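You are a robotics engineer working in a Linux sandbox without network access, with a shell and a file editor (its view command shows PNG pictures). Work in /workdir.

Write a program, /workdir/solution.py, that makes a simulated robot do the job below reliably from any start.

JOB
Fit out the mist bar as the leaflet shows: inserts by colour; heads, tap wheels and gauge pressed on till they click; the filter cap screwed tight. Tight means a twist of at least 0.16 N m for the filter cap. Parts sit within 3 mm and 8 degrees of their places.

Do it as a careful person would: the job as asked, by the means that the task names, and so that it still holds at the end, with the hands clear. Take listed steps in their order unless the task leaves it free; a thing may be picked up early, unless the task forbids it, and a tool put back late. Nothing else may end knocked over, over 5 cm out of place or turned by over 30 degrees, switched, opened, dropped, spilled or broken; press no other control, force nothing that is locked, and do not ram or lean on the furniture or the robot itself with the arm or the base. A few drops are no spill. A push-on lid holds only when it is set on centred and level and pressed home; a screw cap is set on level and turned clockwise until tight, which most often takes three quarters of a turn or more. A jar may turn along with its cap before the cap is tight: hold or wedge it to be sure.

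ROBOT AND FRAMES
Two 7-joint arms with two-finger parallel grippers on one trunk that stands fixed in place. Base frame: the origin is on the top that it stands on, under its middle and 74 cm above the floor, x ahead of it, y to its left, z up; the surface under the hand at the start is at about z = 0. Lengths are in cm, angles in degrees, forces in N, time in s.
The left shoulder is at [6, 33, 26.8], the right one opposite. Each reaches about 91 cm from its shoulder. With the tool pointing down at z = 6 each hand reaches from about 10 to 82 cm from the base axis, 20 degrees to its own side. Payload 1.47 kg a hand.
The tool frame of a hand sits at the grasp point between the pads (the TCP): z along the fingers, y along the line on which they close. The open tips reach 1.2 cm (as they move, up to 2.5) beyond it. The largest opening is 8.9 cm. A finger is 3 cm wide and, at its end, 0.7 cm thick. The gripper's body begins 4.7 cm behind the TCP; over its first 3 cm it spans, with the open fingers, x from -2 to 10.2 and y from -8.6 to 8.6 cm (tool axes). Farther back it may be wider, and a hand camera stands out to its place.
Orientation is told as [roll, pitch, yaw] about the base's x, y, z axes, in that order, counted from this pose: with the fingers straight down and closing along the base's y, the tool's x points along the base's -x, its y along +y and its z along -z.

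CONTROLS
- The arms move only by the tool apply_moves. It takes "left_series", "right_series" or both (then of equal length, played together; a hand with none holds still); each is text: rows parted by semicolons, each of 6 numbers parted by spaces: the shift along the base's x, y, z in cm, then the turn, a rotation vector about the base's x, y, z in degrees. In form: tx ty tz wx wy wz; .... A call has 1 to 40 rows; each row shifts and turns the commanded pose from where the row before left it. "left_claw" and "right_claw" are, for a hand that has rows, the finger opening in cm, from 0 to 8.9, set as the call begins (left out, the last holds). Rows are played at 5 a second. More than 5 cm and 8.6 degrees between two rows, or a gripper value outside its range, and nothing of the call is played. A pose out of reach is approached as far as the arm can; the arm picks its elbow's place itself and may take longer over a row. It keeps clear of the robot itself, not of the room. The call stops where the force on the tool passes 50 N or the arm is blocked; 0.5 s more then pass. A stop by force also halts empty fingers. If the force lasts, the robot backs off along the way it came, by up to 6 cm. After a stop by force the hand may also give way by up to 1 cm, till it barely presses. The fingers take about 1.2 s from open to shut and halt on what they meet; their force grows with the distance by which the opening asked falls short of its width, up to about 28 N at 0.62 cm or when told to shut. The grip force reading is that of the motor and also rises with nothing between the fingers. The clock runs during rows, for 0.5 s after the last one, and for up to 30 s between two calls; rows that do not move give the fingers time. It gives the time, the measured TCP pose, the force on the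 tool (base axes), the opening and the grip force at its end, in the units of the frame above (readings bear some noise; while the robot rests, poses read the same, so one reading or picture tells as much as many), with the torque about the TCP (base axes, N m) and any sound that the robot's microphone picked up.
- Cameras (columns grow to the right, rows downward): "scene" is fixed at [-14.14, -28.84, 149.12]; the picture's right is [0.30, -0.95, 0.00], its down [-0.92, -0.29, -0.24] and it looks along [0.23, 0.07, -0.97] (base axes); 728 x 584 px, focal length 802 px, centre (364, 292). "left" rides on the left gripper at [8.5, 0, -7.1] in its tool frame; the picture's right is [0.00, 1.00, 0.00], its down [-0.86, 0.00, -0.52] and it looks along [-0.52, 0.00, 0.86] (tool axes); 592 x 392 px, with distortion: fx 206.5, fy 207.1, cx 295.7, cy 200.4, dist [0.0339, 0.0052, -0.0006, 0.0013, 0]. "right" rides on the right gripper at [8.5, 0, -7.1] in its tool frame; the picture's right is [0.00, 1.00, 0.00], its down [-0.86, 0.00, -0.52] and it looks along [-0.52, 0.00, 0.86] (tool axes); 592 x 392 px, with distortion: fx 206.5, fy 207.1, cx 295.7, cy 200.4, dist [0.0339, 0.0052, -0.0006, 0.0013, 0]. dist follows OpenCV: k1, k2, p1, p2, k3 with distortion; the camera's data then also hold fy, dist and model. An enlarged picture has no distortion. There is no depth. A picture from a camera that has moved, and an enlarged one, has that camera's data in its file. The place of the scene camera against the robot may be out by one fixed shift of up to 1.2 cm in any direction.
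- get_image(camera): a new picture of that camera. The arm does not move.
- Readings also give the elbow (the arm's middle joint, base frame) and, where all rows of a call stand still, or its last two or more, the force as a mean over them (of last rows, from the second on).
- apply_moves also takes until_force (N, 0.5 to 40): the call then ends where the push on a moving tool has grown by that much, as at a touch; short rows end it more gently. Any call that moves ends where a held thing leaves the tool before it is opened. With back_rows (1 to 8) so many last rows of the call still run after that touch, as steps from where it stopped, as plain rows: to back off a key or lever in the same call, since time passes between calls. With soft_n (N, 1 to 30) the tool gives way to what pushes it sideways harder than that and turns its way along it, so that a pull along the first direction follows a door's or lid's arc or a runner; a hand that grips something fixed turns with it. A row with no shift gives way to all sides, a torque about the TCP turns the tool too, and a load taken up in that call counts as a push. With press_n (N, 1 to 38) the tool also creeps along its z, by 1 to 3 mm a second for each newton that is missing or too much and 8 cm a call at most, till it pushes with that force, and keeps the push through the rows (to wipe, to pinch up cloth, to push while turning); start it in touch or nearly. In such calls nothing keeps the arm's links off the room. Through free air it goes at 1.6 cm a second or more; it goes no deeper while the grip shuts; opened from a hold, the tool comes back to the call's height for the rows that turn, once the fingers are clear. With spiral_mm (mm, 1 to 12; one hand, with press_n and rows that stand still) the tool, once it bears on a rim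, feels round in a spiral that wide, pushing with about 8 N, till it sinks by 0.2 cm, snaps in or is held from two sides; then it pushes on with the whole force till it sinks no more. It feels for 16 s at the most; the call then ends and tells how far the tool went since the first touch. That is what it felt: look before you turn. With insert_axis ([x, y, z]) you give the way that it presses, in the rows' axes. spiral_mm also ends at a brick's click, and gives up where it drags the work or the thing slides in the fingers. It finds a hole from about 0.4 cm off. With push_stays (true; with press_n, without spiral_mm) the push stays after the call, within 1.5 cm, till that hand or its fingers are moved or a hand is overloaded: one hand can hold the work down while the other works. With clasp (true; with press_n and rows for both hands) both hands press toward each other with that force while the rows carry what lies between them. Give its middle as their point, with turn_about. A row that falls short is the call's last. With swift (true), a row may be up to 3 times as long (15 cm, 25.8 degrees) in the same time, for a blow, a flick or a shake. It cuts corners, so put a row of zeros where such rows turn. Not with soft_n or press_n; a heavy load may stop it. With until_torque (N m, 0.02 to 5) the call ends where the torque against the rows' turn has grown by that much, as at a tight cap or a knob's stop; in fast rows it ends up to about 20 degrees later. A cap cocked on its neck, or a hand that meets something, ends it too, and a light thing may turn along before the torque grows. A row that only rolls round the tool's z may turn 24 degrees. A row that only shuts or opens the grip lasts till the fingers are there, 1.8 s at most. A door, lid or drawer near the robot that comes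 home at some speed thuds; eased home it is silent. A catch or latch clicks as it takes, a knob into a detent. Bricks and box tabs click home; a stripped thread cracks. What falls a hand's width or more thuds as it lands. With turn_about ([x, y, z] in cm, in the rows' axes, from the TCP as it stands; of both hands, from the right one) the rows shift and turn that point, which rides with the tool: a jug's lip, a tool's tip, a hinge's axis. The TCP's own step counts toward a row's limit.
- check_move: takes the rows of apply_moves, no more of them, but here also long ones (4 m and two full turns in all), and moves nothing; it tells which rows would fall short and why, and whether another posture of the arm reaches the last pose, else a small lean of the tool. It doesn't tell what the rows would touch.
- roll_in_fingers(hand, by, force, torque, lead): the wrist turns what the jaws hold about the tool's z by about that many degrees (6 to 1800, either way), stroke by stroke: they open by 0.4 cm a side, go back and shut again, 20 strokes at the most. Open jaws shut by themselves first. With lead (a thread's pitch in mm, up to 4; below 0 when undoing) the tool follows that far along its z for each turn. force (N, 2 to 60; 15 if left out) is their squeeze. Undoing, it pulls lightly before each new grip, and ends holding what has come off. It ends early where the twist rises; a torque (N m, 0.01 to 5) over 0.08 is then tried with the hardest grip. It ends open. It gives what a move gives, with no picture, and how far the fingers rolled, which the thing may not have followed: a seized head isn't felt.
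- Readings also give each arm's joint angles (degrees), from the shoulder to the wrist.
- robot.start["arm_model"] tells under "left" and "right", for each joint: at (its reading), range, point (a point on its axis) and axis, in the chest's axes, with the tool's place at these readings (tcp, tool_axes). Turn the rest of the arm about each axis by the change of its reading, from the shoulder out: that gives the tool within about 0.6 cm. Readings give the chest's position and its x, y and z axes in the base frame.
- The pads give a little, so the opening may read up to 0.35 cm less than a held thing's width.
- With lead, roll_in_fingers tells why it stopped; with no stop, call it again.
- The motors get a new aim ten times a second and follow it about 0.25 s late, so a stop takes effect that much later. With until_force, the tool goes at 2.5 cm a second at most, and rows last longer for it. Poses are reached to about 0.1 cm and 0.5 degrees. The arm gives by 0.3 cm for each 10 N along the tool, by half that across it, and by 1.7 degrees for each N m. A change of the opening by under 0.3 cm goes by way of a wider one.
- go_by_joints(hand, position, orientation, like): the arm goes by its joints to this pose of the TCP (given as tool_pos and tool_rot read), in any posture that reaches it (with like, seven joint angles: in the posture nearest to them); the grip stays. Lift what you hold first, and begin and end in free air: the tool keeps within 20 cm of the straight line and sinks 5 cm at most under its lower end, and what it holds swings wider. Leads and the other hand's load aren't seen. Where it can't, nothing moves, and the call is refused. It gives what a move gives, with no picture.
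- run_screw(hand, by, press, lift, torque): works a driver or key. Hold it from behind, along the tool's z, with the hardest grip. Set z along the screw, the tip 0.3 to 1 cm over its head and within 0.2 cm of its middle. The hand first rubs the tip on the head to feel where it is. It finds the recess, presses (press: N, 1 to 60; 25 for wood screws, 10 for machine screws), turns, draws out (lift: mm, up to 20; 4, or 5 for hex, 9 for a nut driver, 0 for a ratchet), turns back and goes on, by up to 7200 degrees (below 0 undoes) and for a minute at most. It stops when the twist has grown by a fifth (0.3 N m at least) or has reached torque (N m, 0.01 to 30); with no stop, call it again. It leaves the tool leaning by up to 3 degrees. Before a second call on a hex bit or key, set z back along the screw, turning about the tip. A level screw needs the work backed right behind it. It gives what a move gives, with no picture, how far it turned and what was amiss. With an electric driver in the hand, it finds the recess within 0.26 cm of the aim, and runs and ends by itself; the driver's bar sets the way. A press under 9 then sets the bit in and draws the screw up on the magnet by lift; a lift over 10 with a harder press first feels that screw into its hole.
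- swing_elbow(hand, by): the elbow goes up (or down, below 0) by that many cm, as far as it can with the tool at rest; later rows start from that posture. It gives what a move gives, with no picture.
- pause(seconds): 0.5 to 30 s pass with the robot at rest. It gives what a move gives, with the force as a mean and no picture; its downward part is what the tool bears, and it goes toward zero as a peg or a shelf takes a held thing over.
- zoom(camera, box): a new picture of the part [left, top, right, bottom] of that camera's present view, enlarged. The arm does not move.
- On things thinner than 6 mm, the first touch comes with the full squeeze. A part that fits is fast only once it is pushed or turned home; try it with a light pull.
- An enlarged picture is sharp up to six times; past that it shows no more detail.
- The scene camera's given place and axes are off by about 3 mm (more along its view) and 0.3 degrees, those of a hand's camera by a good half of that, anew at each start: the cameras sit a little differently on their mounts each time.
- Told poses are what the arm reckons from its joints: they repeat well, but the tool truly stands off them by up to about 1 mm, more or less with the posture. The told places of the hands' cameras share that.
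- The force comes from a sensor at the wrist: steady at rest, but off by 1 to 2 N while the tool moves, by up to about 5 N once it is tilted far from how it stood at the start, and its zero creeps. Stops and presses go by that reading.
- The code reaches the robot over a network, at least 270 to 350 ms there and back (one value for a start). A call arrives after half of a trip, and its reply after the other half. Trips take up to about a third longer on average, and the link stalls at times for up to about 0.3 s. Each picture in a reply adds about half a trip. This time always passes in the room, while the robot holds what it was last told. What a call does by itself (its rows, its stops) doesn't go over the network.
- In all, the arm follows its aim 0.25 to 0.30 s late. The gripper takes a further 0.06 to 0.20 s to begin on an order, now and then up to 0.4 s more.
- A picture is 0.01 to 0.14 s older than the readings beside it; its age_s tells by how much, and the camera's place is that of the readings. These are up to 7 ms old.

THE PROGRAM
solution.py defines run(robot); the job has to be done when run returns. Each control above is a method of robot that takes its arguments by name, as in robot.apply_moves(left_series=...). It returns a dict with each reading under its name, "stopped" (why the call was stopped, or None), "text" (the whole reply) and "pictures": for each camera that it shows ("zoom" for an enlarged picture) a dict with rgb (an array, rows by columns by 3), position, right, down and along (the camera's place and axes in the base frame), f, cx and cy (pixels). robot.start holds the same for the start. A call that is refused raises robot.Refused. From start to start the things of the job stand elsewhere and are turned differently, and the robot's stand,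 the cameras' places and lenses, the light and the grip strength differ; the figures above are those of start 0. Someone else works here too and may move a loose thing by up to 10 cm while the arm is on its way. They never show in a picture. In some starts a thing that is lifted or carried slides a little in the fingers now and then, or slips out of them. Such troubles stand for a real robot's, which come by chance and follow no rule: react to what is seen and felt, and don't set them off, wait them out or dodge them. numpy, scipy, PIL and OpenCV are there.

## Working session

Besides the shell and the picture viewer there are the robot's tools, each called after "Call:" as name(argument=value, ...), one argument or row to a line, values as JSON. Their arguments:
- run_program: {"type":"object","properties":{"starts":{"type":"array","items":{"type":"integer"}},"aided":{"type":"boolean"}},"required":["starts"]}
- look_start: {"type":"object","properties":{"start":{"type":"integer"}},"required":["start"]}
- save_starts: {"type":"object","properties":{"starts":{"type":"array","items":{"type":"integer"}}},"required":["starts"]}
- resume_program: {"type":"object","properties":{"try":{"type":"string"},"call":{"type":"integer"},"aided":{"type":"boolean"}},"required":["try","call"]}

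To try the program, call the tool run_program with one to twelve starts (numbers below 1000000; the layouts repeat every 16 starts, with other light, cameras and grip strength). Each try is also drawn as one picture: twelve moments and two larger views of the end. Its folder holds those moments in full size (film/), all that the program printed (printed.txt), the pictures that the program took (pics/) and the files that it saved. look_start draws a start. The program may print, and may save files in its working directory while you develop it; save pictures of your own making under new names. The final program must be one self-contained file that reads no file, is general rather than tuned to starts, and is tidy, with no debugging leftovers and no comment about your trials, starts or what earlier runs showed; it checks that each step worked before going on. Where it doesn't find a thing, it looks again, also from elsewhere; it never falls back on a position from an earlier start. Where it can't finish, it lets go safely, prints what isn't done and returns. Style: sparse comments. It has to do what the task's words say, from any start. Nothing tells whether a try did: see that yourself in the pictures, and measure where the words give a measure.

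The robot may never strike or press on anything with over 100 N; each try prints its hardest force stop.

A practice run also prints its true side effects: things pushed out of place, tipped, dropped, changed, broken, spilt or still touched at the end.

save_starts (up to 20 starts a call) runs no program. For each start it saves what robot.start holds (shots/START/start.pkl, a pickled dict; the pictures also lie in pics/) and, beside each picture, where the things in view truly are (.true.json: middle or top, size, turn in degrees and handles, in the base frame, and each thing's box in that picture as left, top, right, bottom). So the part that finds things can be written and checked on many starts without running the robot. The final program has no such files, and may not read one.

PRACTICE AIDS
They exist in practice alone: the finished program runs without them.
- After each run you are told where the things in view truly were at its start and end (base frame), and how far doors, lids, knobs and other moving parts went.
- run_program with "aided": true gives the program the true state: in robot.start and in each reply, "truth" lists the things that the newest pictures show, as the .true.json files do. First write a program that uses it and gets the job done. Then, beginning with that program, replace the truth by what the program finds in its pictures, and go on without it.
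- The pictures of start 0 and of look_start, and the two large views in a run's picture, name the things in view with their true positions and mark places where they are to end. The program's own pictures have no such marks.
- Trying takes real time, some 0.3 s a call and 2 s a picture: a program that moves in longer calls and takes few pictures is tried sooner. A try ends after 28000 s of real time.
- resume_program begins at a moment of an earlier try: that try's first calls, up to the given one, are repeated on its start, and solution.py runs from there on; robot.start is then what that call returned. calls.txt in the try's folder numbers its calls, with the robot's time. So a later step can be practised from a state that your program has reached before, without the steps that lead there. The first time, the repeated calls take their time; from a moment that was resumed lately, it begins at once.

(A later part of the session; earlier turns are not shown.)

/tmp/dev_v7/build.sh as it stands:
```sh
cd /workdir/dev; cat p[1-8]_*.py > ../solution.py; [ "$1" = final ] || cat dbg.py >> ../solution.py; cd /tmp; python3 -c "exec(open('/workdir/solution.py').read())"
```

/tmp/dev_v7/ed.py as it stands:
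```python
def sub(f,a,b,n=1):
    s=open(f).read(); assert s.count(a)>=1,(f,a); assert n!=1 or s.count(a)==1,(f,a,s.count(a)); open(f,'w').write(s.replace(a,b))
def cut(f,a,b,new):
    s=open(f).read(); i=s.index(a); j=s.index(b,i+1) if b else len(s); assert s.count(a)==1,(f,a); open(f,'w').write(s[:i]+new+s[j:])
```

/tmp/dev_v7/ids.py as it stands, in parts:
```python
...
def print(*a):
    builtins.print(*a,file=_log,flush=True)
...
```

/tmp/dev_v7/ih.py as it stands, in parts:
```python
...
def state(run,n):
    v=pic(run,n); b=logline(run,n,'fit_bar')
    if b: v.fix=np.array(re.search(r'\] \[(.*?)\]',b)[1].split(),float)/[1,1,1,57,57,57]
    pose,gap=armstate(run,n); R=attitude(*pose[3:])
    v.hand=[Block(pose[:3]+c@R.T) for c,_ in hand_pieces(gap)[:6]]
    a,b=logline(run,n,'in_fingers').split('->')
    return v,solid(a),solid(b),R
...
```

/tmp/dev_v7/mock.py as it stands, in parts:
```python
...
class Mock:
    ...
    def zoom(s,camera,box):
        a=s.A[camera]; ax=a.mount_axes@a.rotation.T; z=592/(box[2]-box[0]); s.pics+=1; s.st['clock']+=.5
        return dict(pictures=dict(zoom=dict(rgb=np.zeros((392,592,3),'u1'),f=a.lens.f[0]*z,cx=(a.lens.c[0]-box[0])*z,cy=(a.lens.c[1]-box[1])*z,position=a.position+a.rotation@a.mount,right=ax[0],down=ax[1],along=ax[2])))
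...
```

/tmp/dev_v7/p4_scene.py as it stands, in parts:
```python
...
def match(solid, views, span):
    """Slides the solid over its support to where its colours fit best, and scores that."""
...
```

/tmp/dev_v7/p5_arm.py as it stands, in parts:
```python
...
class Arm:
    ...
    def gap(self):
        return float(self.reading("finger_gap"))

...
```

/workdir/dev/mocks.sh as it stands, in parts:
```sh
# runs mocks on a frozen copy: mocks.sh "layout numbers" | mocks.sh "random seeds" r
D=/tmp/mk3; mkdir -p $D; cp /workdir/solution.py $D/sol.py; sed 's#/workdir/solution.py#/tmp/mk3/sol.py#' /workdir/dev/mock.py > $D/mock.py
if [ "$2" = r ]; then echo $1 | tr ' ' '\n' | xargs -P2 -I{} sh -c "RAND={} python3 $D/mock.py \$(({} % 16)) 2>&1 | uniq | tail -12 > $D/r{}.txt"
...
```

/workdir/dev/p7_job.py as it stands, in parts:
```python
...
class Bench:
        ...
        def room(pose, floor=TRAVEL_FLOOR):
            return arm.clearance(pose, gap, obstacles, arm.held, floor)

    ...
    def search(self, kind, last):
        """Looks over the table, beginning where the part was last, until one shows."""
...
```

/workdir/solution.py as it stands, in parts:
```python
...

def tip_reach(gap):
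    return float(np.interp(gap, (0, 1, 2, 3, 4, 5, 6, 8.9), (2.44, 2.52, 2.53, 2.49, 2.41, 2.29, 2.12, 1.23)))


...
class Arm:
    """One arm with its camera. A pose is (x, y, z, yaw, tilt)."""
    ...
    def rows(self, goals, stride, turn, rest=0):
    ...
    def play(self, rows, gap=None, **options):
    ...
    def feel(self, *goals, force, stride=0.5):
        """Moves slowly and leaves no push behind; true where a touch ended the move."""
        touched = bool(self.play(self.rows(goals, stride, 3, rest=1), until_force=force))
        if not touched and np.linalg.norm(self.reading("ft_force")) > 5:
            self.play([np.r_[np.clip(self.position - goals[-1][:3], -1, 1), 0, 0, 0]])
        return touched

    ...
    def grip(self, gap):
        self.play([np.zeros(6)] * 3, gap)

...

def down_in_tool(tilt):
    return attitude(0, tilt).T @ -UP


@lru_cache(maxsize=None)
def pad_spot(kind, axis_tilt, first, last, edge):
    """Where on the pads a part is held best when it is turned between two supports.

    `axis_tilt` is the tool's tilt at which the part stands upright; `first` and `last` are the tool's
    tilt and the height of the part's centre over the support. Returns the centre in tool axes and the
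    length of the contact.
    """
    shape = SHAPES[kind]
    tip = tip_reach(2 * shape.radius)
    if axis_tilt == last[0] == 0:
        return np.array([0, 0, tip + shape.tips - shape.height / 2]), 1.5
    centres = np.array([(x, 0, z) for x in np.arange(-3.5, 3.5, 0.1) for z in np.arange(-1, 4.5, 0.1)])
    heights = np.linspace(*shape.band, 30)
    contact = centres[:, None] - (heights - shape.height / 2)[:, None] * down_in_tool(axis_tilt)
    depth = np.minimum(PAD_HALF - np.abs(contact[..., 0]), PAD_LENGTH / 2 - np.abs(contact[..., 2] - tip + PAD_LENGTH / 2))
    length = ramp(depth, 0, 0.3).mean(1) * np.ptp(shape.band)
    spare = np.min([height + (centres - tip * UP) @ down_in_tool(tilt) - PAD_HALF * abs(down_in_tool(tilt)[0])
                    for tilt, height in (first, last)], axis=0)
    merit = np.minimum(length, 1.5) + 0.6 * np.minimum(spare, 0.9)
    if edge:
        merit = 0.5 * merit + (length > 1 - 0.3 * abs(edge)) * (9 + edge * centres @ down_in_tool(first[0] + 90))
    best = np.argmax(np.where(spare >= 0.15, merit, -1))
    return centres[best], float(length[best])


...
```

```bash
cd /workdir; cat > /tmp/slips2.py <<'E'
import glob,re,collections
for f in sorted(glob.glob('runs/0[12][0-9]_start*/log.txt')):
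    n=int(f[5:8])
    if n<19 or n in(20,23,25): continue
    L=[l for l in open(f) if ' check ' not in l]
    for i,line in enumerate(L):
        m=re.match(r'pick  <(head) \[.*?\] l([\d.]+).*\] gap(\S+) fin(-?\d+) e(-?\d+) room(\S+) held\[(.*?)\]',line)
        if m and float(m[2])>45 and int(m[4])>=45:
            g=[re.search(r' g([\d.]+) ',L[i-1])[1]]; out=''
            z=re.search(r'\[\S+ \S+ (\S+) \S+ (\S+)\]',L[i-1])
            for l in L[i+1:i+14]:
                k=re.search(r' g([\d.]+) ',l)
                if k: g.append(k[1])
                if l.startswith('measure_held') or l.startswith('!!'):
                    out=l.strip()[:80]; break
            print(f[5:17], 'z',z[1],'tilt',z[2],'fin',m[4],'held',m[7],g,out)
E
python /tmp/slips2.py
```

```text
019_start32/ z 3.45 tilt -30.10 fin 60 held 0.70 0.00 1.90 ['2.75', '2.75'] measure_held <head [0.60 0.14 2.00] l120.0 h-0 s0.65> tilt -30.0
019_start35/ z 4.35 tilt -29.90 fin 60 held 0.70 0.00 1.90 ['2.77', '2.77'] measure_held <head [0.84 0.20 1.99] l120.0 h0 s0.98> tilt -30.0
019_start46/ z 4.31 tilt -30.20 fin 60 held 0.70 0.00 1.90 ['2.73', '2.73'] measure_held <head [0.68 0.04 1.90] l120.1 h0 s0.91> tilt -30.1
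019_start46/ z 3.40 tilt -30.00 fin 60 held 0.70 0.00 1.90 ['2.73', '2.73'] measure_held <head [0.81 0.15 1.90] l120.0 h-0 s0.98> tilt -30.0
019_start47/ z 3.38 tilt -30.00 fin 60 held 0.70 0.00 1.90 ['2.76', '2.76'] measure_held <head [0.58 -0.08 1.95] l120.1 h-0 s0.94> tilt -30.1
021_start52/ z 4.33 tilt -30.10 fin 60 held 0.70 0.00 1.90 ['2.75', '2.75'] measure_held <head [0.73 -0.11 1.90] l121.0 h-0 s0.96> tilt -31.0
021_start59/ z 3.37 tilt -29.60 fin 60 held 0.70 0.00 1.90 ['2.81', '2.81'] measure_held <head [0.60 -0.11 1.90] l120.0 h0 s0.96> tilt -30.0
021_start61/ z 3.38 tilt -29.70 fin 60 held 0.70 0.00 1.90 ['2.76', '2.76'] measure_held <head [0.61 -0.14 1.86] l120.1 h-0 s0.96> tilt -30.1
021_start62/ z 4.29 tilt -30.00 fin 60 held 0.70 0.00 1.90 ['2.71', '2.71'] measure_held <head [0.75 -0.05 1.95] l120.1 h-0 s0.94> tilt -30.1
021_start62/ z 3.47 tilt -30.20 fin 60 held 0.70 0.00 1.90 ['2.76', '2.76'] measure_held <head [0.47 -0.04 2.36] l120.0 h-0 s0.96> tilt -30.1
022_start64/ z 3.43 tilt -30.10 fin 60 held 0.70 0.00 1.90 ['2.75', '2.75'] measure_held <head [0.78 -0.04 1.87] l121.1 h-0 s0.93> tilt -31.1
022_start67/ z 4.41 tilt -14.60 fin 75 held 0.40 0.00 2.10 ['2.79', '2.79'] measure_held <head [0.42 0.06 2.15] l105.1 h-0 s0.95> tilt -15.1
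022_start77/ z 3.40 tilt -29.90 fin 60 held 0.70 0.00 1.90 ['2.76', '2.76'] measure_held <head [0.73 0.15 1.93] l121.0 h0 s1.00> tilt -31.0
022_start78/ z 4.29 tilt -30.00 fin 60 held 0.70 0.00 1.90 ['2.72', '2.72'] measure_held <head [0.75 0.16 1.88] l120.0 h0 s0.96> tilt -30.0
022_start78/ z 3.37 tilt -29.80 fin 60 held 0.70 0.00 1.90 ['2.72', '2.72'] measure_held <head [0.73 0.19 1.92] l120.1 h-0 s0.96> tilt -30.1
022_start79/ z 3.49 tilt -30.00 fin 60 held 0.70 0.00 1.90 ['2.77', '2.77'] measure_held <head [0.72 -0.17 2.02] l120.1 h0 s0.79> tilt -30.1
024_start80/ z 3.45 tilt -30.20 fin 60 held 0.70 0.00 1.90 ['2.72', '2.72'] measure_held <head [0.68 -0.11 1.98] l120.1 h-0 s0.94> tilt -30.1
024_start83/ z 4.46 tilt -15.00 fin 75 held 0.40 0.00 2.10 ['2.76', '2.76'] measure_held <head [0.21 -0.13 2.36] l105.0 h-0 s0.83> tilt -15.0
024_start84/ z 4.27 tilt -30.10 fin 60 held 0.70 0.00 1.90 ['2.80', '2.80'] measure_held <head [0.48 0.04 2.21] l120.0 h0 s0.96> tilt -30.0
024_start91/ z 3.33 tilt -30.00 fin 60 held 0.70 0.00 1.90 ['2.75', '2.75'] measure_held <head [0.75 0.13 1.83] l120.0 h0 s0.96> tilt -30.0
024_start93/ z 3.43 tilt -30.00 fin 60 held 0.70 0.00 1.90 ['2.76', '2.76'] measure_held <head [0.77 0.13 1.84] l121.0 h0 s0.96> tilt -31.0
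024_start94/ z 4.35 tilt -30.10 fin 60 held 0.70 0.00 1.90 ['2.72', '0.00'] !! the right arm stopped on its way
024_start94/ z 4.38 tilt -30.10 fin 60 held 0.70 0.00 1.90 ['2.79', '2.75'] measure_held <head [0.54 -0.09 1.98] l120.0 h-0 s0.62> tilt -30.0
024_start94/ z 3.41 tilt -30.10 fin 60 held 0.70 0.00 1.90 ['2.79', '2.75'] measure_held <head [0.69 0.13 1.93] l120.0 h-0 s0.96> tilt -30.0
024_start95/ z 3.46 tilt -30.00 fin 60 held 0.70 0.00 1.90 ['2.75', '2.75'] measure_held <head [0.65 -0.08 2.03] l125.8 h0 s0.88> tilt -35.8
026_start100 z 4.27 tilt -30.00 fin 60 held 0.70 0.00 1.90 ['2.76', '2.76', '2.76', '2.76', '2.76'] measure_held <head [0.73 -0.12 1.97] l121.1 h-0 s0.95> tilt -31.1
026_start107 z 3.40 tilt -29.90 fin 60 held 0.70 0.00 1.90 ['2.75', '2.75', '2.75', '2.75', '2.75'] measure_held <head [0.52 0.11 2.25] l120.0 h0 s0.93> tilt -30.0
026_start109 z 3.46 tilt -30.00 fin 60 held 0.70 0.00 1.90 ['2.77', '2.77', '2.77', '2.77', '2.77'] measure_held <head [0.54 -0.11 2.26] l120.1 h-0 s0.89> tilt -30.1
026_start110 z 4.30 tilt -29.80 fin 60 held 0.70 0.00 1.90 ['2.73', '2.73', '2.73', '2.73', '2.73'] measure_held <head [0.66 0.02 1.88] l120.1 h0 s0.96> tilt -30.1
026_start110 z 3.43 tilt -30.00 fin 60 held 0.70 0.00 1.90 ['2.73', '2.20', '0.00'] !! the right arm stopped on its way
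026_start111 z 3.43 tilt -29.70 fin 60 held 0.70 0.00 1.90 ['2.75', '2.75', '2.75', '2.75', '2.75'] measure_held <head [0.79 0.16 1.98] l120.1 h-0 s0.84> tilt -30.1
026_start116 z 4.29 tilt -30.10 fin 60 held 0.70 0.00 1.90 ['2.72', '2.75', '2.75', '2.75', '2.75'] measure_held <head [0.53 0.04 2.30] l120.0 h0 s0.95> tilt -30.0
026_start125 z 3.44 tilt -29.80 fin 60 held 0.70 0.00 1.90 ['2.75', '2.75', '2.75', '2.75', '2.75'] measure_held <head [0.48 -0.17 2.22] l120.0 h-0 s0.97> tilt -30.0
026_start96/ z 4.26 tilt -30.10 fin 60 held 0.70 0.00 1.90 ['2.75', '2.75', '2.75', '2.75', '2.75'] measure_held <head [0.37 -0.13 2.15] l120.0 h-0 s0.61> tilt -30.0
026_start96/ z 3.50 tilt -30.00 fin 60 held 0.70 0.00 1.90 ['2.75', '2.75', '2.75', '2.75', '2.75'] measure_held <head [0.60 -0.06 2.00] l120.0 h-0 s0.98> tilt -30.0
026_start99/ z 4.35 tilt -19.80 fin 70 held 0.50 0.00 2.00 ['2.71', '0.00'] !! the right arm stopped on its way
026_start99/ z 4.37 tilt -19.90 fin 70 held 0.50 0.00 2.00 ['2.81', '2.76', '2.76', '2.76', '2.76'] measure_held <head [0.61 0.09 2.23] l110.1 h-0 s0.86> tilt -20.1
```

```bash
cd /workdir; sed -n 372,382p runs/026_start99/calls.txt | cut -c1-400; echo; sed -n 430,438p runs/026_start110/calls.txt | cut -c1-300; cat dev/dbg.py; ls runs/026_start99/pics | tail -5
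```

```text
372 659.9 s zoom
373 661.8 s check_move
374 663.6 s apply_moves
375 663.9 s zoom
376 668.4 s apply_moves
377 670.4 s apply_moves
378 671.1 s check_move
379 674.2 s apply_moves
380 674.5 s check_move
381 676.3 s apply_moves
382 676.6 s zoom

430 783.8 s apply_moves
431 784.2 s zoom
432 788.4 s apply_moves
433 790.5 s apply_moves
434 791.1 s check_move
435 795.7 s apply_moves
436 796.7 s apply_moves
437 797.1 s check_move
438 801.1 s apply_moves


import builtins, traceback, time as _t
_log = open('log.txt', 'w')
def _f(v):
    if isinstance(v, Solid): return f"<{v.kind} {_f(v.centre)} l{v.lean:.1f} h{bearing(v.axis):.0f} s{v.score:.2f}>"
    if isinstance(v, Bar): return f"<bar {_f(v.origin[:2])} {v.yaw:.2f}>"
    if isinstance(v, Grasp): return f"<{v.arm.name} {_f(v.pose)} gap{v.gap:.1f} fin{v.final_tilt} e{v.edge} room{v.room:.2f} held{_f(v.held.centre)}>"
    if isinstance(v, Slot): return f"<{v.kind} y{v.y:.1f}>"
    if isinstance(v, Arm): return v.name[0].upper()
    if isinstance(v, (View, Job)): return ''
    if isinstance(v, (np.ndarray, list, tuple)): return '[' + ' '.join(_f(x) for x in v) + ']'
    if isinstance(v, (float, np.floating)): return f"{v:.2f}"
    return str(v)
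def _w(*a): builtins.print(*a, file=_log, flush=True)
def print(*a): _w('!!', *a); builtins.print(*a)
def _trace(owner, name, after=None):
    f = getattr(owner, name) if owner else globals()[name]
    def g(*a, **k):
        r = f(*a, **k)
        _w(name, *(after(r, *a) if after else [_f(x) for x in a] + ['->', _f(r)]))
        return r
    setattr(owner, name, g) if owner else globals().__setitem__(name, g)
_n = [0]; _call = Arm.call; _pic = Arm.picture; _reach = Arm.reaches
def _c(s, control, **k):
    r = _call(s, control, **k); _n[0] += 1; st = s.state
    ex = [l[:110] for l in st['text'].split('\n') if l and not l.startswith(('left_', 'right_', 'left j', 'right j', 'chest', 'clock'))]
    _w(f"  #{_n[0]} {st['clock']} {_f(s)} {_f(s.pose)} F{st[s.name+'_ft_force']} g{s.gap:.2f} j{[round(j) for j in st[s.name+'_joint angles'][:5]]}", {a: b for a, b in k.items() if 'series' not in a and a != 'swift'} or '', ex or '')
    return r
def _p(s, *a):
    _n[0] += 1; _w(f"  #{_n[0]} pic"); return _pic(s, *a)
def _r(s, *a):
    _n[0] += 1; ck = s.robot.check_move; T = []
    class P:
        def check_move(self, **k): T.append(ck(**k)); return T[-1]
    rb, s.robot = s.robot, P()
    try: r = _reach(s, *a)
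    finally: s.robot = rb
    if not r: _w(f"  #{_n[0]} check {_f(s)} {_f(a)}", T[0]['text'][20:170])
    return r
Arm.call = _c; Arm.picture = _p; Arm.reaches = _r
_trace(Job, 'survey', lambda r, j: [_f(j.bar), _f(j.loose), _f([a.fix * [1, 1, 1, 57, 57, 57] for a in j.arms])])
for _k in ('examine', 'pick', 'fit', 'press', 'search', 'rake', 'retake', 'glance'): _trace(Job, _k)
_trace(None, 'locate', lambda r, g, v: [_f(g), len(v), '->', _f(r)])
_trace(None, 'in_fingers', lambda r, g, *a: [_f(g), '->', _f(r)])
_trace(Job, 'measure_held', lambda r, j, a, v: [_f(a.held), f'tilt {level_tilt(a.held, 0):.1f}'])
_trace(None, 'fit_bar', lambda r, *a: [_f(r), _f(a[1][0].fix * [1, 1, 1, 57, 57, 57])])
_trace(None, 'hollowness', lambda r, *a: [_f(r)])
_run = run
def run(robot):
    try: _run(robot)
    except Exception: _w(traceback.format_exc()); raise
510_zoom.png
513_zoom.json
513_zoom.png
518_zoom.json
518_zoom.png
```

```bash
cd /workdir; cp solution.py /tmp/solution_debug_v7.py; cat dev/p[1-8]_*.py > solution.py; cat >> solution.py <<'E'


def run(robot):
    arm = Arm.__new__(Arm)
    arm.robot, arm.name, arm.state, arm.side = robot, "right", robot.start, -1
    arm.base = np.array([6.0, -33.0, 0]); arm.heard = []; arm.held = None
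    def tell(tag):
        print(tag, arm.state["clock"], np.round(arm.pose, 2), arm.gap, arm.state["right_grasp_force"], arm.state["stopped"])
    tell("start")
    arm.grip(0); tell("grip")
    robot.zoom(camera="right", box=[196, 130, 396, 262])
    p = arm.pose
    goals = [np.r_[p[:2], 13.5, p[3:]], np.r_[32.54, -29.16, 13.5, 216.58, 15.6], np.r_[33.5, -27.2, 13.5, 300, 50], np.r_[33.5, -27.2, 13.5, 300, 70]]
    for g in goals:
        arm.play(arm.rows([g], 7, 18, rest=1), swift=True); tell("go")
        robot.zoom(camera="right", box=[196, 130, 396, 262])
        if arm.gap < 1: break
E
```

```text
(no output)
```

Call:
resume_program(
  try="026_start99",
  call=376,
)

```text
start 99: the program ran to its end; ended at 675 s after 6 calls; force stops 0; side effects: none; picture: runs/027_start99/film.png
truly, at the start (base frame, cm): mist bar middle [40.0, 5.0, 2.8], turned -90.0 degrees; red flow insert middle [26.7, -29.6, 2.4], turned -132.0 degrees; blue flow insert middle [32.9, -15.1, 1.5], turned 28.0 degrees; blue flow insert middle [17.7, -33.0, 1.5], turned -150.0 degrees; red flow insert middle [37.0, -30.6, 2.4], turned -171.0 degrees; filter screen middle [48.9, 23.3, 2.1], turned -3.0 degrees; mist head middle [27.9, -39.2, 1.4], turned 1.0 degrees; tap wheel middle [30.4, 13.9, 0.9], turned 22.0 degrees; mist head middle [21.1, 10.7, 2.7], turned -173.0 degrees; tap wheel middle [49.2, 42.5, 1.8], turned -75.0 degrees; mist head middle [24.3, 4.5, 2.7], turned -101.0 degrees; tap wheel middle [32.9, 40.8, 1.8], turned -100.0 degrees; mist head middle [27.9, -18.5, 3.6], turned 66.0 degrees; tap wheel middle [56.7, 26.2, 0.9], turned 46.0 degrees; mist head middle [29.6, -2.8, 2.7], turned 154.0 degrees; filter cap middle [26.7,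 43.6, 2.5], turned -37.0 degrees
truly, at the end (base frame, cm): mist bar middle [40.0, 5.0, 2.8], turned -90.0 degrees; red flow insert middle [41.5, 8.7, 4.5], turned -97.0 degrees; filter screen middle [48.9, 23.3, 2.1], turned -3.0 degrees; mist head middle [18.8, -20.4, 1.4], turned -136.0 degrees; tap wheel middle [37.1, -9.0, 3.9], turned 42.0 degrees; mist head middle [41.5, 4.2, 5.7], turned -164.0 degrees; tap wheel middle [37.1, 8.6, 3.9], turned -87.0 degrees; mist head middle [41.5, -0.3, 5.7], turned -81.0 degrees; tap wheel middle [37.1, 4.2, 3.9], turned -164.0 degrees; mist head middle [41.5, -4.6, 5.7], turned 77.0 degrees; tap wheel middle [37.1, -4.6, 3.9], turned -126.0 degrees; mist head middle [41.5, -9.0, 5.8], turned 132.0 degrees; tap wheel middle [37.1, -0.2, 3.9], turned -134.0 degrees; filter cap middle [26.7, 43.6, 2.5], turned -37.0 degrees; pressure gauge middle [38.3, 52.5, 1.4], turned -133.0 degrees; mist head board middle [36.5, -26.5, 0.5], turned -90.0 degrees
start 668.4 [ 31.01 -30.65   4.32 132.17 -19.8 ] 4.73 0.2 None
grip 670.4 [ 31.01 -30.66   4.33 132.17 -19.8 ] 2.71 25.3 None
go 672.2 [ 31.05 -30.67  13.57 132.17 -19.8 ] 2.71 24.6 None
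go 674.8 [ 32.35 -29.35  13.49 205.33  10.5 ] 0.0 18.6 stopped in row 7 (right hand): the held thing left the tool; the commanded pose is now the measured one
```

```bash
cd /workdir; ls runs/027_start99/pics; python - <<'E'
from PIL import Image
import glob
fs=sorted(glob.glob('runs/027_start99/pics/*zoom.png'))[-3:]
ims=[Image.open(f) for f in fs]
w,h=ims[0].size
m=Image.new('RGB',(w*len(ims),h))
for i,im in enumerate(ims): m.paste(im,(i*w,0))
m.save('/tmp/m.png'); print(m.size)
E
```

```text
426_zoom.json
426_zoom.png
428_zoom.json
428_zoom.png
430_zoom.json
430_zoom.png
(1776, 393)
```

View /tmp/m.png

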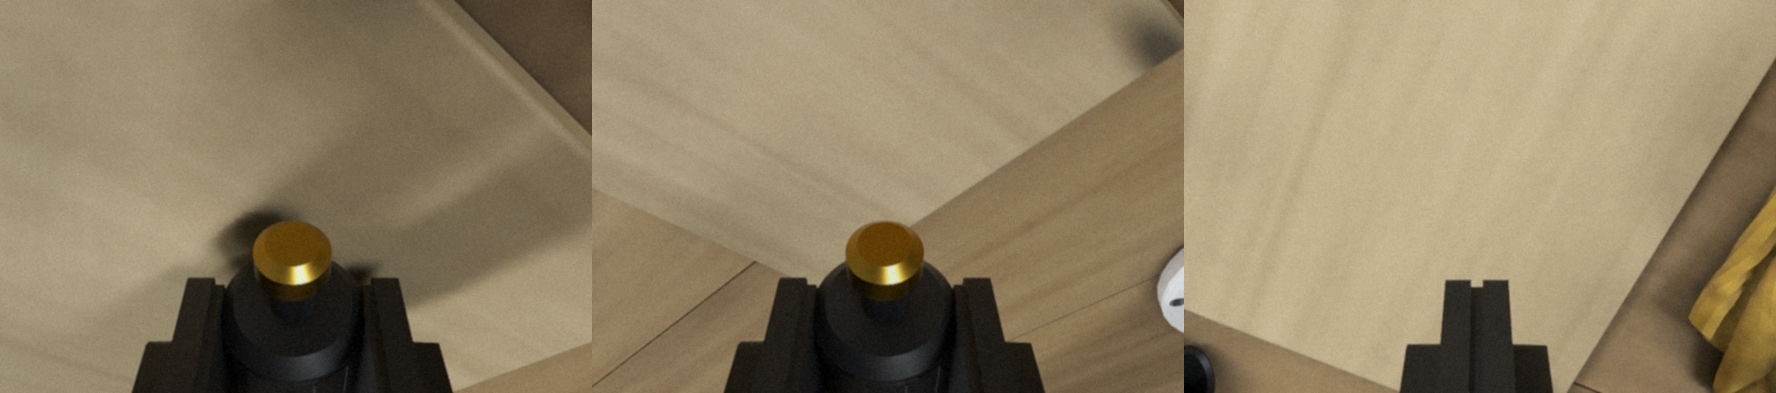

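```bash
cd /workdir; python - <<'E'
s=open('solution.py').read()
s=s.replace('''    arm.grip(0); tell("grip")''','''    arm.feel(arm.pose - [0, 0, 0.33, 0, 0], force=4); tell("deeper")
    arm.grip(0); tell("grip")''')
open('solution.py','w').write(s)
E
```

```text
(no output)
```

Call:
resume_program(
  try="026_start99",
  call=376,
)

```text
start 99: the program ran to its end; ended at 681 s after 11 calls; force stops 0; side effects: mb head0 is still touched; picture: runs/028_start99/film.png
truly, at the start (base frame, cm): mist bar middle [40.0, 5.0, 2.8], turned -90.0 degrees; red flow insert middle [26.7, -29.6, 2.4], turned -132.0 degrees; blue flow insert middle [32.9, -15.1, 1.5], turned 28.0 degrees; blue flow insert middle [17.7, -33.0, 1.5], turned -150.0 degrees; red flow insert middle [37.0, -30.6, 2.4], turned -171.0 degrees; filter screen middle [48.9, 23.3, 2.1], turned -3.0 degrees; mist head middle [27.9, -39.2, 1.4], turned 1.0 degrees; tap wheel middle [30.4, 13.9, 0.9], turned 22.0 degrees; mist head middle [21.1, 10.7, 2.7], turned -173.0 degrees; tap wheel middle [49.2, 42.5, 1.8], turned -75.0 degrees; mist head middle [24.3, 4.5, 2.7], turned -101.0 degrees; tap wheel middle [32.9, 40.8, 1.8], turned -100.0 degrees; mist head middle [27.9, -18.5, 3.6], turned 66.0 degrees; tap wheel middle [56.7, 26.2, 0.9], turned 46.0 degrees; mist head middle [29.6, -2.8, 2.7], turned 154.0 degrees; filter cap middle [26.7, 43.6, 2.5], turned -37.0 degrees
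truly, at the end (base frame, cm): mist bar middle [40.0, 5.0, 2.8], turned -90.0 degrees; red flow insert middle [41.5, 8.7, 4.5], turned -97.0 degrees; filter screen middle [48.9, 23.3, 2.1], turned -3.0 degrees; mist head middle [32.6, -25.7, 13.6], turned -75.0 degrees; tap wheel middle [37.1, -9.0, 3.9], turned 42.0 degrees; mist head middle [41.5, 4.2, 5.7], turned -164.0 degrees; tap wheel middle [37.1, 8.6, 3.9], turned -87.0 degrees; mist head middle [41.5, -0.3, 5.7], turned -81.0 degrees; tap wheel middle [37.1, 4.2, 3.9], turned -164.0 degrees; mist head middle [41.5, -4.6, 5.7], turned 77.0 degrees; tap wheel middle [37.1, -4.6, 3.9], turned -126.0 degrees; mist head middle [41.5, -9.0, 5.8], turned 132.0 degrees; tap wheel middle [37.1, -0.2, 3.9], turned -134.0 degrees; filter cap middle [26.7, 43.6, 2.5], turned -37.0 degrees; pressure gauge middle [38.3, 52.5, 1.4], turned -133.0 degrees; mist head board middle [36.5, -26.5, 0.5], turned -90.0 degrees
start 668.4 [ 31.01 -30.65   4.32 132.17 -19.8 ] 4.73 0.2 None
deeper 669.6 [ 31.02 -30.65   4.02 132.17 -19.8 ] 4.73 0.1 None
grip 671.6 [ 31.02 -30.65   4.03 132.17 -19.8 ] 2.76 25.1 None
go 673.5 [ 31.05 -30.65  13.47 132.17 -19.8 ] 2.76 25.0 None
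go 676.1 [ 32.58 -29.22  13.5  216.62  15.7 ] 2.76 24.4 None
go 678.9 [ 33.49 -27.15  13.52 299.92  49.7 ] 2.76 25.0 None
go 680.8 [ 33.53 -27.2   13.52 300.02  70.4 ] 2.76 25.0 None
```

```bash
cd /workdir; cp /tmp/solution_debug_v7.py solution.py; cat > /tmp/t_pad.py <<'E'
import sys
src=''.join(open(f'/workdir/dev/{f}').read() for f in sorted(__import__('os').listdir('/workdir/dev')) if f[0]=='p' and f[1].isdigit())
def table(src):
    g={}; exec(src,g); np=g['np']; out={}
    for kind in ('head','screen','red','wheel','gauge','cap'):
        sh=g['SHAPES'][kind]; tip=g['tip_reach'](2*sh.radius)
        for name,axis_tilt,tilt,h0,final,h1 in [('turn60',60,-30,sh.radius,60,sh.height/2),('turn70',70,-20,sh.radius,70,sh.height/2),('lie20',110,20,sh.radius,20,sh.radius),('lie0',90,0,sh.radius,0,sh.radius),('st-25',-25,-25,sh.height/2,-25,sh.height/2),('st-15',-15,-15,sh.height/2,-15,sh.height/2),('st20',20,20,sh.height/2,20,sh.height/2)]:
            c,l=g['pad_spot'](kind,axis_tilt,(tilt,h0),(final,h1),0)
            d=g['down_in_tool']
            sp=[h+(c-tip*g['UP'])@d(t)-1.5*abs(d(t)[0]) for t,h in((tilt,h0),(final,h1))]
            out[kind,name]=f"{c[0]:5.1f} {c[2]:4.1f} len{l:.2f} sp {sp[0]:.2f} {sp[1]:.2f}"
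    return out
a=table(src); b=table(src.replace("merit = np.minimum(length, 1.5) + 0.6 * np.minimum(spare, 0.9)",sys.argv[1]))
for k in a: print(f"{k[0]:7}{k[1]:7}",a[k],'|',b[k] if a[k]!=b[k] else '')
E
python /tmp/t_pad.py "merit = np.minimum(length, 2.2) + 0.6 * np.minimum(spare, 0.9)"
```

```text
head   turn60    0.7  1.9 len1.49 sp 0.48 0.50 |   0.8  1.5 len2.22 sp 0.19 0.21
head   turn70    0.5  2.0 len1.62 sp 0.59 0.65 |   0.6  1.8 len2.18 sp 0.44 0.49
head   lie20     0.8  2.6 len1.50 sp 0.71 0.71 |   0.7  2.3 len2.25 sp 0.46 0.46
head   lie0     -0.4  2.0 len1.55 sp 0.90 0.90 |   0.3  2.0 len2.23 sp 0.90 0.90
head   st-25    -0.6  1.5 len1.54 sp 0.91 0.91 |   0.6  0.9 len2.18 sp 0.87 0.87
head   st-15    -1.1  1.4 len1.56 sp 0.97 0.97 |   0.8  0.8 len2.18 sp 0.88 0.88
head   st20     -1.0  0.8 len1.62 sp 0.93 0.93 |  -0.7  0.8 len2.23 sp 0.83 0.83
screen turn60    0.3  2.2 len1.49 sp 0.33 0.38 |   0.3  2.0 len1.88 sp 0.15 0.28
screen turn70   -0.5  2.5 len1.51 sp 0.50 1.16 |   0.2  2.0 len2.22 sp 0.27 0.33
screen lie20    -0.6  2.1 len1.52 sp 0.50 0.50 |  -0.2  2.0 len2.22 sp 0.27 0.27
screen lie0     -1.2  2.3 len1.56 sp 0.99 0.99 |  -1.1  2.2 len2.24 sp 0.89 0.89
screen st-25    -0.7  2.3 len1.56 sp 0.98 0.98 |  -0.4  2.1 len2.26 sp 0.92 0.92
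screen st-15    -1.0  2.0 len1.68 sp 0.96 0.96 |  -0.8  1.9 len2.35 sp 0.91 0.91
screen st20     -1.5  1.3 len1.58 sp 0.96 0.96 |  -1.2  1.4 len2.42 sp 0.95 0.95
red    turn60    0.2  2.8 len0.45 sp 0.19 0.17 | 
red    turn70   -0.1  2.7 len0.44 sp 0.22 0.25 | 
red    lie20    -0.8  2.3 len0.77 sp 0.15 0.15 | 
red    lie0     -0.7  2.3 len1.50 sp 0.38 0.38 |  -0.4  2.2 len2.29 sp 0.28 0.28
red    st-25     0.8  2.2 len1.55 sp 0.91 0.91 |   0.9  1.6 len2.19 sp 0.41 0.41
red    st-15     0.4  2.2 len1.54 sp 0.90 0.90 |   1.0  1.6 len2.14 sp 0.48 0.48
red    st20     -1.3  2.0 len1.51 sp 0.94 0.94 |  -1.0  1.6 len2.16 sp 0.46 0.46
wheel  turn60   -2.3  4.4 len0.00 sp 0.93 2.50 | 
wheel  turn70   -0.9  2.3 len0.84 sp 0.18 0.22 | 
wheel  lie20    -0.5  2.0 len1.42 sp 0.37 0.37 | 
wheel  lie0     -0.4  2.2 len1.42 sp 0.89 0.89 | 
wheel  st-25     1.1  2.0 len1.05 sp 0.23 0.23 | 
wheel  st-15     1.1  1.9 len1.13 sp 0.16 0.16 | 
wheel  st20     -1.1  2.0 len1.04 sp 0.24 0.24 | 
gauge  turn60   -0.7  2.3 len1.06 sp 0.58 0.59 | 
gauge  turn70   -1.0  2.2 len1.10 sp 0.72 0.80 | 
gauge  lie20    -1.2  1.6 len1.10 sp 0.91 0.91 | 
gauge  lie0     -1.3  1.6 len1.10 sp 0.96 0.96 | 
gauge  st-25     1.0  2.2 len1.10 sp 0.92 0.92 | 
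gauge  st-15     0.7  2.2 len1.10 sp 0.91 0.91 | 
gauge  st20     -1.2  2.1 len1.10 sp 0.93 0.93 | 
cap    turn60   -1.1  2.0 len1.56 sp 0.90 1.10 |  -0.6  1.7 len2.12 sp 0.89 0.52
cap    turn70   -1.1  1.6 len1.56 sp 0.91 0.98 |  -0.5  1.7 len2.18 sp 1.21 0.46
cap    lie20    -1.1  0.8 len1.56 sp 0.91 0.91 |  -0.4  1.1 len2.28 sp 0.96 0.96
cap    lie0     -1.1  0.8 len1.55 sp 0.96 0.96 |  -0.4  0.8 len2.22 sp 0.96 0.96
cap    st-25     0.8  1.9 len1.57 sp 0.94 0.94 |   0.9  1.3 len2.21 sp 0.44 0.44
cap    st-15     0.3  1.9 len1.55 sp 0.90 0.90 |   1.0  1.3 len2.15 sp 0.51 0.51
cap    st20     -1.2  1.7 len1.68 sp 0.93 0.93 |  -0.9  1.3 len2.18 sp 0.46 0.46
```

```bash
cd /workdir; python /tmp/t_pad.py "merit = np.minimum(length, 1.5 if first[0] == last[0] else 2.0) + 0.6 * np.minimum(spare, 0.9)" | grep -v '| $'; cd dev; python - <<'E'
from ed import sub
sub('p6_grasp.py', "merit = np.minimum(length, 1.5) + 0.6 * np.minimum(spare, 0.9)", "merit = np.minimum(length, 1.5 if first[0] == last[0] else 2.0) + 0.6 * np.minimum(spare, 0.9)")
E
cd ..; sh dev/build.sh; cat dev/p3_view.py; sed -n 110,190p dev/p2_shapes.py
```

```text
head   turn60    0.7  1.9 len1.49 sp 0.48 0.50 |   0.8  1.6 len2.03 sp 0.27 0.26
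head   turn70    0.5  2.0 len1.62 sp 0.59 0.65 |   0.6  1.8 len2.18 sp 0.44 0.49
screen turn60    0.3  2.2 len1.49 sp 0.33 0.38 |   0.3  2.0 len1.88 sp 0.15 0.28
screen turn70   -0.5  2.5 len1.51 sp 0.50 1.16 |   0.1  2.1 len2.04 sp 0.33 0.45
cap    turn60   -1.1  2.0 len1.56 sp 0.90 1.10 |  -0.7  1.7 len2.03 sp 0.84 0.61
cap    turn70   -1.1  1.6 len1.56 sp 0.91 0.98 |  -0.7  1.8 len1.97 sp 1.24 0.68

# ---------------------------------------------------------------- pictures and model fitting

TONE_MIX = np.array([[-1, 1, 0], [1, -1, 0], [-1, 0, 1], [0.5, 0.5, -1], [-0.5, -0.4, -0.1], [-0.3, 0, 1.3],
                     [-1, 0, 1], [0, 0, 0]])


def tone_maps(contrast):
    r, g, b = np.moveaxis(contrast, -1, 0)
    green = ramp(2 * g - r - b, 0.25, 0.45) * ramp(g - r, 0.1, 0.2)
    blue = ramp(b - r, 0.55, 0.75) * ramp(b - g, 0.25, 0.4)
    red = ramp(r - g, 0.2, 0.4)
    yellow = ramp((r + g) / 2 - b, 0.25, 0.5) * ramp(g, -0.8, -0.5) * (1 - red) * (1 - green)
    neutral = (1 - green) * (1 - blue)
    black = np.maximum(ramp(1.5 * (b - r) - r, 0.75, 1.05) * ramp(-r, 0.2, 0.45),
                       ramp(b - r, 0.25, 0.35) * ramp(-r, 0.0, 0.2)) * neutral
    white = ramp(b - r + 0.08 * ramp(b, 0.15, 0.25), 0.19, 0.3) * ramp(r, -0.3, -0.1) * neutral
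    grey = ramp(b - r, 0.15, 0.27) * neutral
    return np.stack([green, red, blue, yellow, black, white, grey]).astype(np.float32)


class View:
    """A picture and its camera; `fix` is the correction of the camera's mount (shift, turn)."""

    def __init__(self, picture, fix=None):
        rgb = np.asarray(picture["rgb"])
        self.f = np.array([picture["f"], picture.get("fy", picture["f"])], float)
        self.c = np.array([picture["cx"], picture["cy"]], float) - 0.5
        if picture.get("dist") is not None:
            lens = np.array([[self.f[0], 0, self.c[0]], [0, self.f[1], self.c[1]], [0, 0, 1]])
            rgb = cv2.undistort(rgb, lens, np.array(picture["dist"], float))
        self.rgb = rgb.astype(np.float32)
        self.size = np.array(rgb.shape[1::-1])
        self.told_eye = np.array(picture["position"], float)
        self.told_axes = np.array([picture["right"], picture["down"], picture["along"]], float)
        self.fix = np.zeros(6) if fix is None else fix
        self.hand, self.fixtures = [], []

    @property
    def eye(self):
        return self.told_eye + self.fix[:3] @ self.told_axes

    @property
    def axes(self):
        return self.told_axes + np.cross(self.fix[3:] @ self.told_axes, self.told_axes)

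    def project(self, points):
        q = (points - self.eye) @ self.axes.T
        return self.c + self.f * q[..., :2] / np.maximum(q[..., 2:], 0.5)

    def ray(self, uv):
        q = (np.asarray(uv, float) - self.c) / self.f
        return unit(np.concatenate([q, np.ones_like(q[..., :1])], -1) @ self.axes)

    def ground(self, uv, z):
        d = self.ray(uv)
        return self.eye + d * (z - self.eye[2]) / np.minimum(d[..., 2:], -0.02)

    def scale(self, point):
        return self.f[0] / max((point - self.eye) @ self.axes[2], 0.5)

    def inside(self, uv, margin=0):
        return ((uv >= margin) & (uv <= self.size - 1 - margin)).all(-1)

    def pixels(self, uv):
        col, row = np.moveaxis(np.clip(uv.round().astype(int), 0, self.size - 1), -1, 0)
        return row, col

    def cover(self, things, grow=2):
        mask = np.zeros(self.rgb.shape[:2], np.uint8)
        for thing in things:
            corners = thing.corners
            ahead = (corners - self.eye) @ self.axes[2]
            if ahead.max() > 2:
                near, far = np.nonzero((ahead[:, None] < 2) & (ahead > 2))
                cut = ((2 - ahead[near]) / (ahead[far] - ahead[near]))[:, None]
                corners = np.vstack([corners[ahead > 2], corners[near] * (1 - cut) + corners[far] * cut])
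                cv2.fillConvexPoly(mask, cv2.convexHull(self.project(corners).round().astype(np.int32)), 1)
        return cv2.dilate(mask, np.ones((2 * grow + 1,) * 2, np.uint8)) > 0

    @cached_property
    def logs(self):
        return np.log(cv2.GaussianBlur(self.rgb, (0, 0), 0.8) + 10)

    @cached_property
    def wood(self):
        logs = self.logs[::3, ::3].reshape(-1, 3)
        lit = logs[logs[:, 1] > np.percentile(logs[:, 1], 85) - 0.7]
        warmth = lit[:, 0] - lit[:, 2]
        miss = np.abs(warmth - np.percentile(warmth * (warmth < 0.9), 85))
        return np.median(lit[miss < miss.min() + 0.15], axis=0)

    @cached_property
    def masked(self):
        return self.cover(self.fixtures + self.hand)

    @cached_property
    def plain_tones(self):
        return tone_maps(self.logs - self.wood)

    @cached_property
    def tones(self):
        """How much each pixel looks like each tone, against the surface around it."""
        shrink = max(1.0, 0.45 * self.scale(self.ground(self.size / 2, 0)))
        filled = np.where(self.masked[..., None], self.wood, self.logs).astype(np.float32)
        small = cv2.resize(filled, None, fx=1 / shrink, fy=1 / shrink, interpolation=cv2.INTER_AREA)
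        around = cv2.medianBlur((small * 45).clip(0, 255).astype(np.uint8), 29).astype(np.float32) / 45
        around = cv2.resize(around, tuple(map(int, self.size)))
        red = around[..., :1]
        bleached = ramp(red, np.log(240), np.log(255)) * ramp(red - self.logs[..., :1], 0.2, 0.35)
        around += bleached * (self.wood - self.wood[0] + red - around)  # overexposed wood has lost its hue
        return tone_maps(self.logs - around)

    def visible(self, edges, hidden):
        uv = self.project(edges[0])
        keep = self.inside(uv, 4) & ~hidden[self.pixels(uv)]
        return tuple(column[keep] for column in edges)

    def measure(self, edges, reach):
        """Offsets (px) from the model's edges to the picture's, their weights, and px per cm of shift."""
        points, tangents, outward, tones = edges
        uv = self.project(points)
        tangent = unit(self.project(points + 0.01 * tangents) - uv)
        normal = tangent[:, ::-1] * [1, -1]
        normal *= np.where(((self.project(points + 0.01 * outward) - uv) * normal).sum(1) < 0, -1, 1)[:, None]
        s = np.arange(-np.ceil(reach) - 8, np.ceil(reach) + 8.1, 0.5)
        colour = 0
        for aside in (-1.2, 0, 1.2):
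            at = ((uv + aside * tangent)[:, None] + s[:, None] * normal[:, None]).astype(np.float32)
            colour = colour + cv2.remap(self.rgb, at, None, cv2.INTER_LINEAR, borderMode=cv2.BORDER_REPLICATE) / 3
        sharp, soft = (-gaussian_filter1d(np.log(colour + 12), width, axis=1, order=1) for width in (2, 7))
        toned = [np.einsum("nmk,nk->nm", change, TONE_MIX[tones]) for change in (sharp, soft)]
        plain = [np.linalg.norm(change, axis=-1) for change in (sharp, soft)]
        fall = np.maximum(3 * (toned[0] - 0.85 * np.maximum(toned[1], 0)),  # shadows have soft edges
                          1.2 * (plain[0] - 0.85 * plain[1]))
        peak = (np.minimum(fall, 0.1 + 0.3 * fall) * (np.abs(s) <= reach) * (1 - 0.5 * (s / reach) ** 2)).argmax(1)
        rows = np.arange(len(uv))
        strength = fall[rows, peak]
        slope = np.linalg.norm(gaussian_filter1d(colour, 1.6, axis=1, order=1), axis=-1)
        near = np.abs(np.arange(len(s)) - peak[:, None]) <= 3
        top = np.clip((slope * near).argmax(1), 1, len(s) - 2)
        a, b, c = (slope[rows, top + k] for k in (-1, 0, 1))
        offset = s[top] + 0.5 * np.clip((c - a) / (2 * np.maximum(2 * b - a - c, 1e-6)), -0.5, 0.5)
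        weight = np.clip((strength - 0.015) / 0.025, 0, 1) * (b >= np.maximum(a, c))
        gain = np.stack([((self.project(points + 0.01 * e) - uv) * normal).sum(1) for e in np.eye(3)], 1) / 0.01
        return offset, weight, gain


def robust(offset, weight, reach):
    return weight * np.clip(1 - (offset / (0.6 * reach + 0.8)) ** 2, 0, 1) ** 2


def fit_solid(solid, views, spread, reach, axes=np.eye(3)):
    """Moves a copy of the solid onto the pictures' edges.

    `spread` is the prior on shift (cm) and turn (degrees) along `axes`; `reach` is the first search
    distance (cm). Each view may be slightly out of place, and edges may read slightly wide or narrow.
    The copy's score is the share of its outline that was found.
    """
    s = Solid(solid.kind, solid.centre, solid.axis)
    basis = np.kron(np.eye(2), axes)
    slack = np.r_[0.3, np.full(3 * len(views), 0.05 if len(views) > 1 else 0.001)]
    prior = block_diag(basis @ np.diag(1 / np.r_[spread[:3], np.radians(spread[3:])] ** 2) @ basis.T, np.diag(slack ** -2))
    hidden = [view.cover(view.hand, int(0.2 * view.scale(s.centre))) for view in views]
    moved = np.zeros(len(prior))
    for shrink in (1, 1, 0.7, 0.5, 0.35, 0.25, 0.15, 0.1, 0, 0):
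        normal, pull, found, total = prior.copy(), -prior @ moved, 0.0, 0
        for k, view in enumerate(views):
            own = slice(7 + 3 * k, 10 + 3 * k)
            edges = view.visible(s.moved(np.eye(3), moved[own]).edges(view.eye), hidden[k])
            if len(edges[0]) < 8:
                continue
            px = float(np.clip(reach * shrink * view.scale(s.centre), 2.0, 45.0))
            offset, weight, gain = view.measure(edges, px)
            offset -= moved[6]
            jac = np.zeros((len(offset), len(prior)))
            jac[:, :7], jac[:, own] = np.c_[gain, np.cross(edges[0] - s.centre, gain), np.ones(len(gain))], gain
            w = robust(offset, weight, px) / (len(offset) * (0.15 + 0.02 * px) ** 2)
            normal += jac.T @ (jac * w[:, None])
            pull += jac.T @ (offset * w)
            found += (weight * (np.abs(offset) < 1.2)).sum()
            total += len(offset)
        step = np.linalg.solve(normal, pull)
        moved += step
        s.centre, s.axis = s.centre + step[:3], spin(step[3:6]) @ s.axis
        s.score = found / max(total, 1)
    return s
        along = d @ self.axis
        side = np.linalg.norm(d - along[..., None] * self.axis, axis=-1) - self.shape.radius
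        end = np.abs(along) - self.shape.height / 2
        return np.hypot(np.maximum(side, 0), np.maximum(end, 0)) + np.minimum(np.maximum(side, end), 0)

    def skin(self, eye):
        """Visible patches as (points, apparent areas, tones)."""
        frame = self.frame(eye - self.at(0))
        local_eye = frame @ (eye - self.at(0))
        points, normals, tones = self.shape.skin
        areas = (normals * unit(local_eye - points)).sum(1)
        if self.shape.polished:  # it mirrors the table wherever it does not face up
            areas = areas * (0.02 + ramp(unit(normals) @ frame[:, 2], 0.3, 0.7))
        keep = areas > 0
        keep[keep] = self.shape.exposed(points[keep], local_eye)
        return self.at(0) + points[keep] @ frame, areas[keep], tones[keep]

    def edges(self, eye):
        """The visible outline as (points, tangents, outward directions, tones)."""
        s, foot = self.shape, self.at(0)
        frame = self.frame(eye - foot)
        local_eye = frame @ (eye - foot)
        normal, step, out = s.normals, np.clip(s.radius / 9, 0.08, 0.2), []

        def facing(k, cos):
            return normal[k, 0] * (local_eye[0] * cos - s.r[k]) + normal[k, 1] * (local_eye[2] - s.z[k])

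        def add(z, r, t, tangent, outward, tone):
            e = np.c_[np.cos(t), np.sin(t), 0 * t]
            along = np.cross(UP, e) if tangent is None else e * tangent[0] + UP * tangent[1]
            edge = (e * np.reshape(r, (-1, 1)) + UP * np.reshape(z, (-1, 1)), along, e * outward[0] + UP * outward[1])
            if tone and (tone != "grey" or self.lean > 45):
                out.append((*edge, np.full(len(t), TONES.index(tone))))

        for i in range(1, len(s.z) - 1):
            t = np.linspace(0, 2 * np.pi, int(2 * np.pi * s.r[i] / step), endpoint=False)
            below, above = facing(i - 1, np.cos(t)) > 0, facing(i, np.cos(t)) > 0
            if normal[i - 1, 0] * normal[i, 1] - normal[i - 1, 1] * normal[i, 0] > 1e-6:
                for seen, k in ((below & ~above, i - 1), (above & ~below, i)):
                    add(s.z[i], s.r[i], t[seen], None, normal[i - 1] + normal[i], s.tones[k])
            if i == s.crease and np.linalg.norm(local_eye) > 15:  # from closer, it shows as a band
                add(s.z[i], s.r[i], t[below & above], None, (normal[i, 1], -normal[i, 0]), s.tones[i])
            if normal[i, 0] > 1e-6 and abs(facing(i, 0)) < normal[i, 0] * local_eye[0]:
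                side = np.arccos(-facing(i, 0) / (normal[i, 0] * local_eye[0]))
                n = int((s.z[i + 1] - s.z[i]) * unit(local_eye)[0] / step + 0.5)
                f = np.tile((np.arange(n) + 0.5) / max(n, 1), 2)
                add(s.z[i] + f * (s.z[i + 1] - s.z[i]), s.r[i] + f * (s.r[i + 1] - s.r[i]),
                    np.repeat([side, -side], n), (-normal[i, 1], normal[i, 0]), normal[i], s.tones[i])
        points, tangents, outward, tones = (np.concatenate(column) for column in zip(*out))
        keep = s.exposed(points, local_eye)
        return foot + points[keep] @ frame, tangents[keep] @ frame, outward[keep] @ frame, tones[keep]


def standing(kind, foot):
    return Solid(kind, foot + UP * SHAPES[kind].height / 2)


class Block:
    """A convex obstacle; one that gives may be brushed that many times deeper."""

    def __init__(self, *corners, give=1):
        self.corners, self.give = np.vstack(corners), give
        self.centre = self.corners.mean(0)
        self.faces = np.unique(ConvexHull(self.corners).equations.round(6), axis=0)

    def distance(self, points):
        return (points @ self.faces[:, :3].T + self.faces[:, 3]).max(-1)


def pillar(foot, r, height):
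    return Block(ring(foot - UP, r), ring(foot + UP * height, r))


def circle(centre, r, tone, sign=1):
    e = ring(0, 1, int(20 + 16 * r))
    return centre + r * e, np.cross(UP, e), sign * e, np.full(len(e), TONES.index(tone))
```

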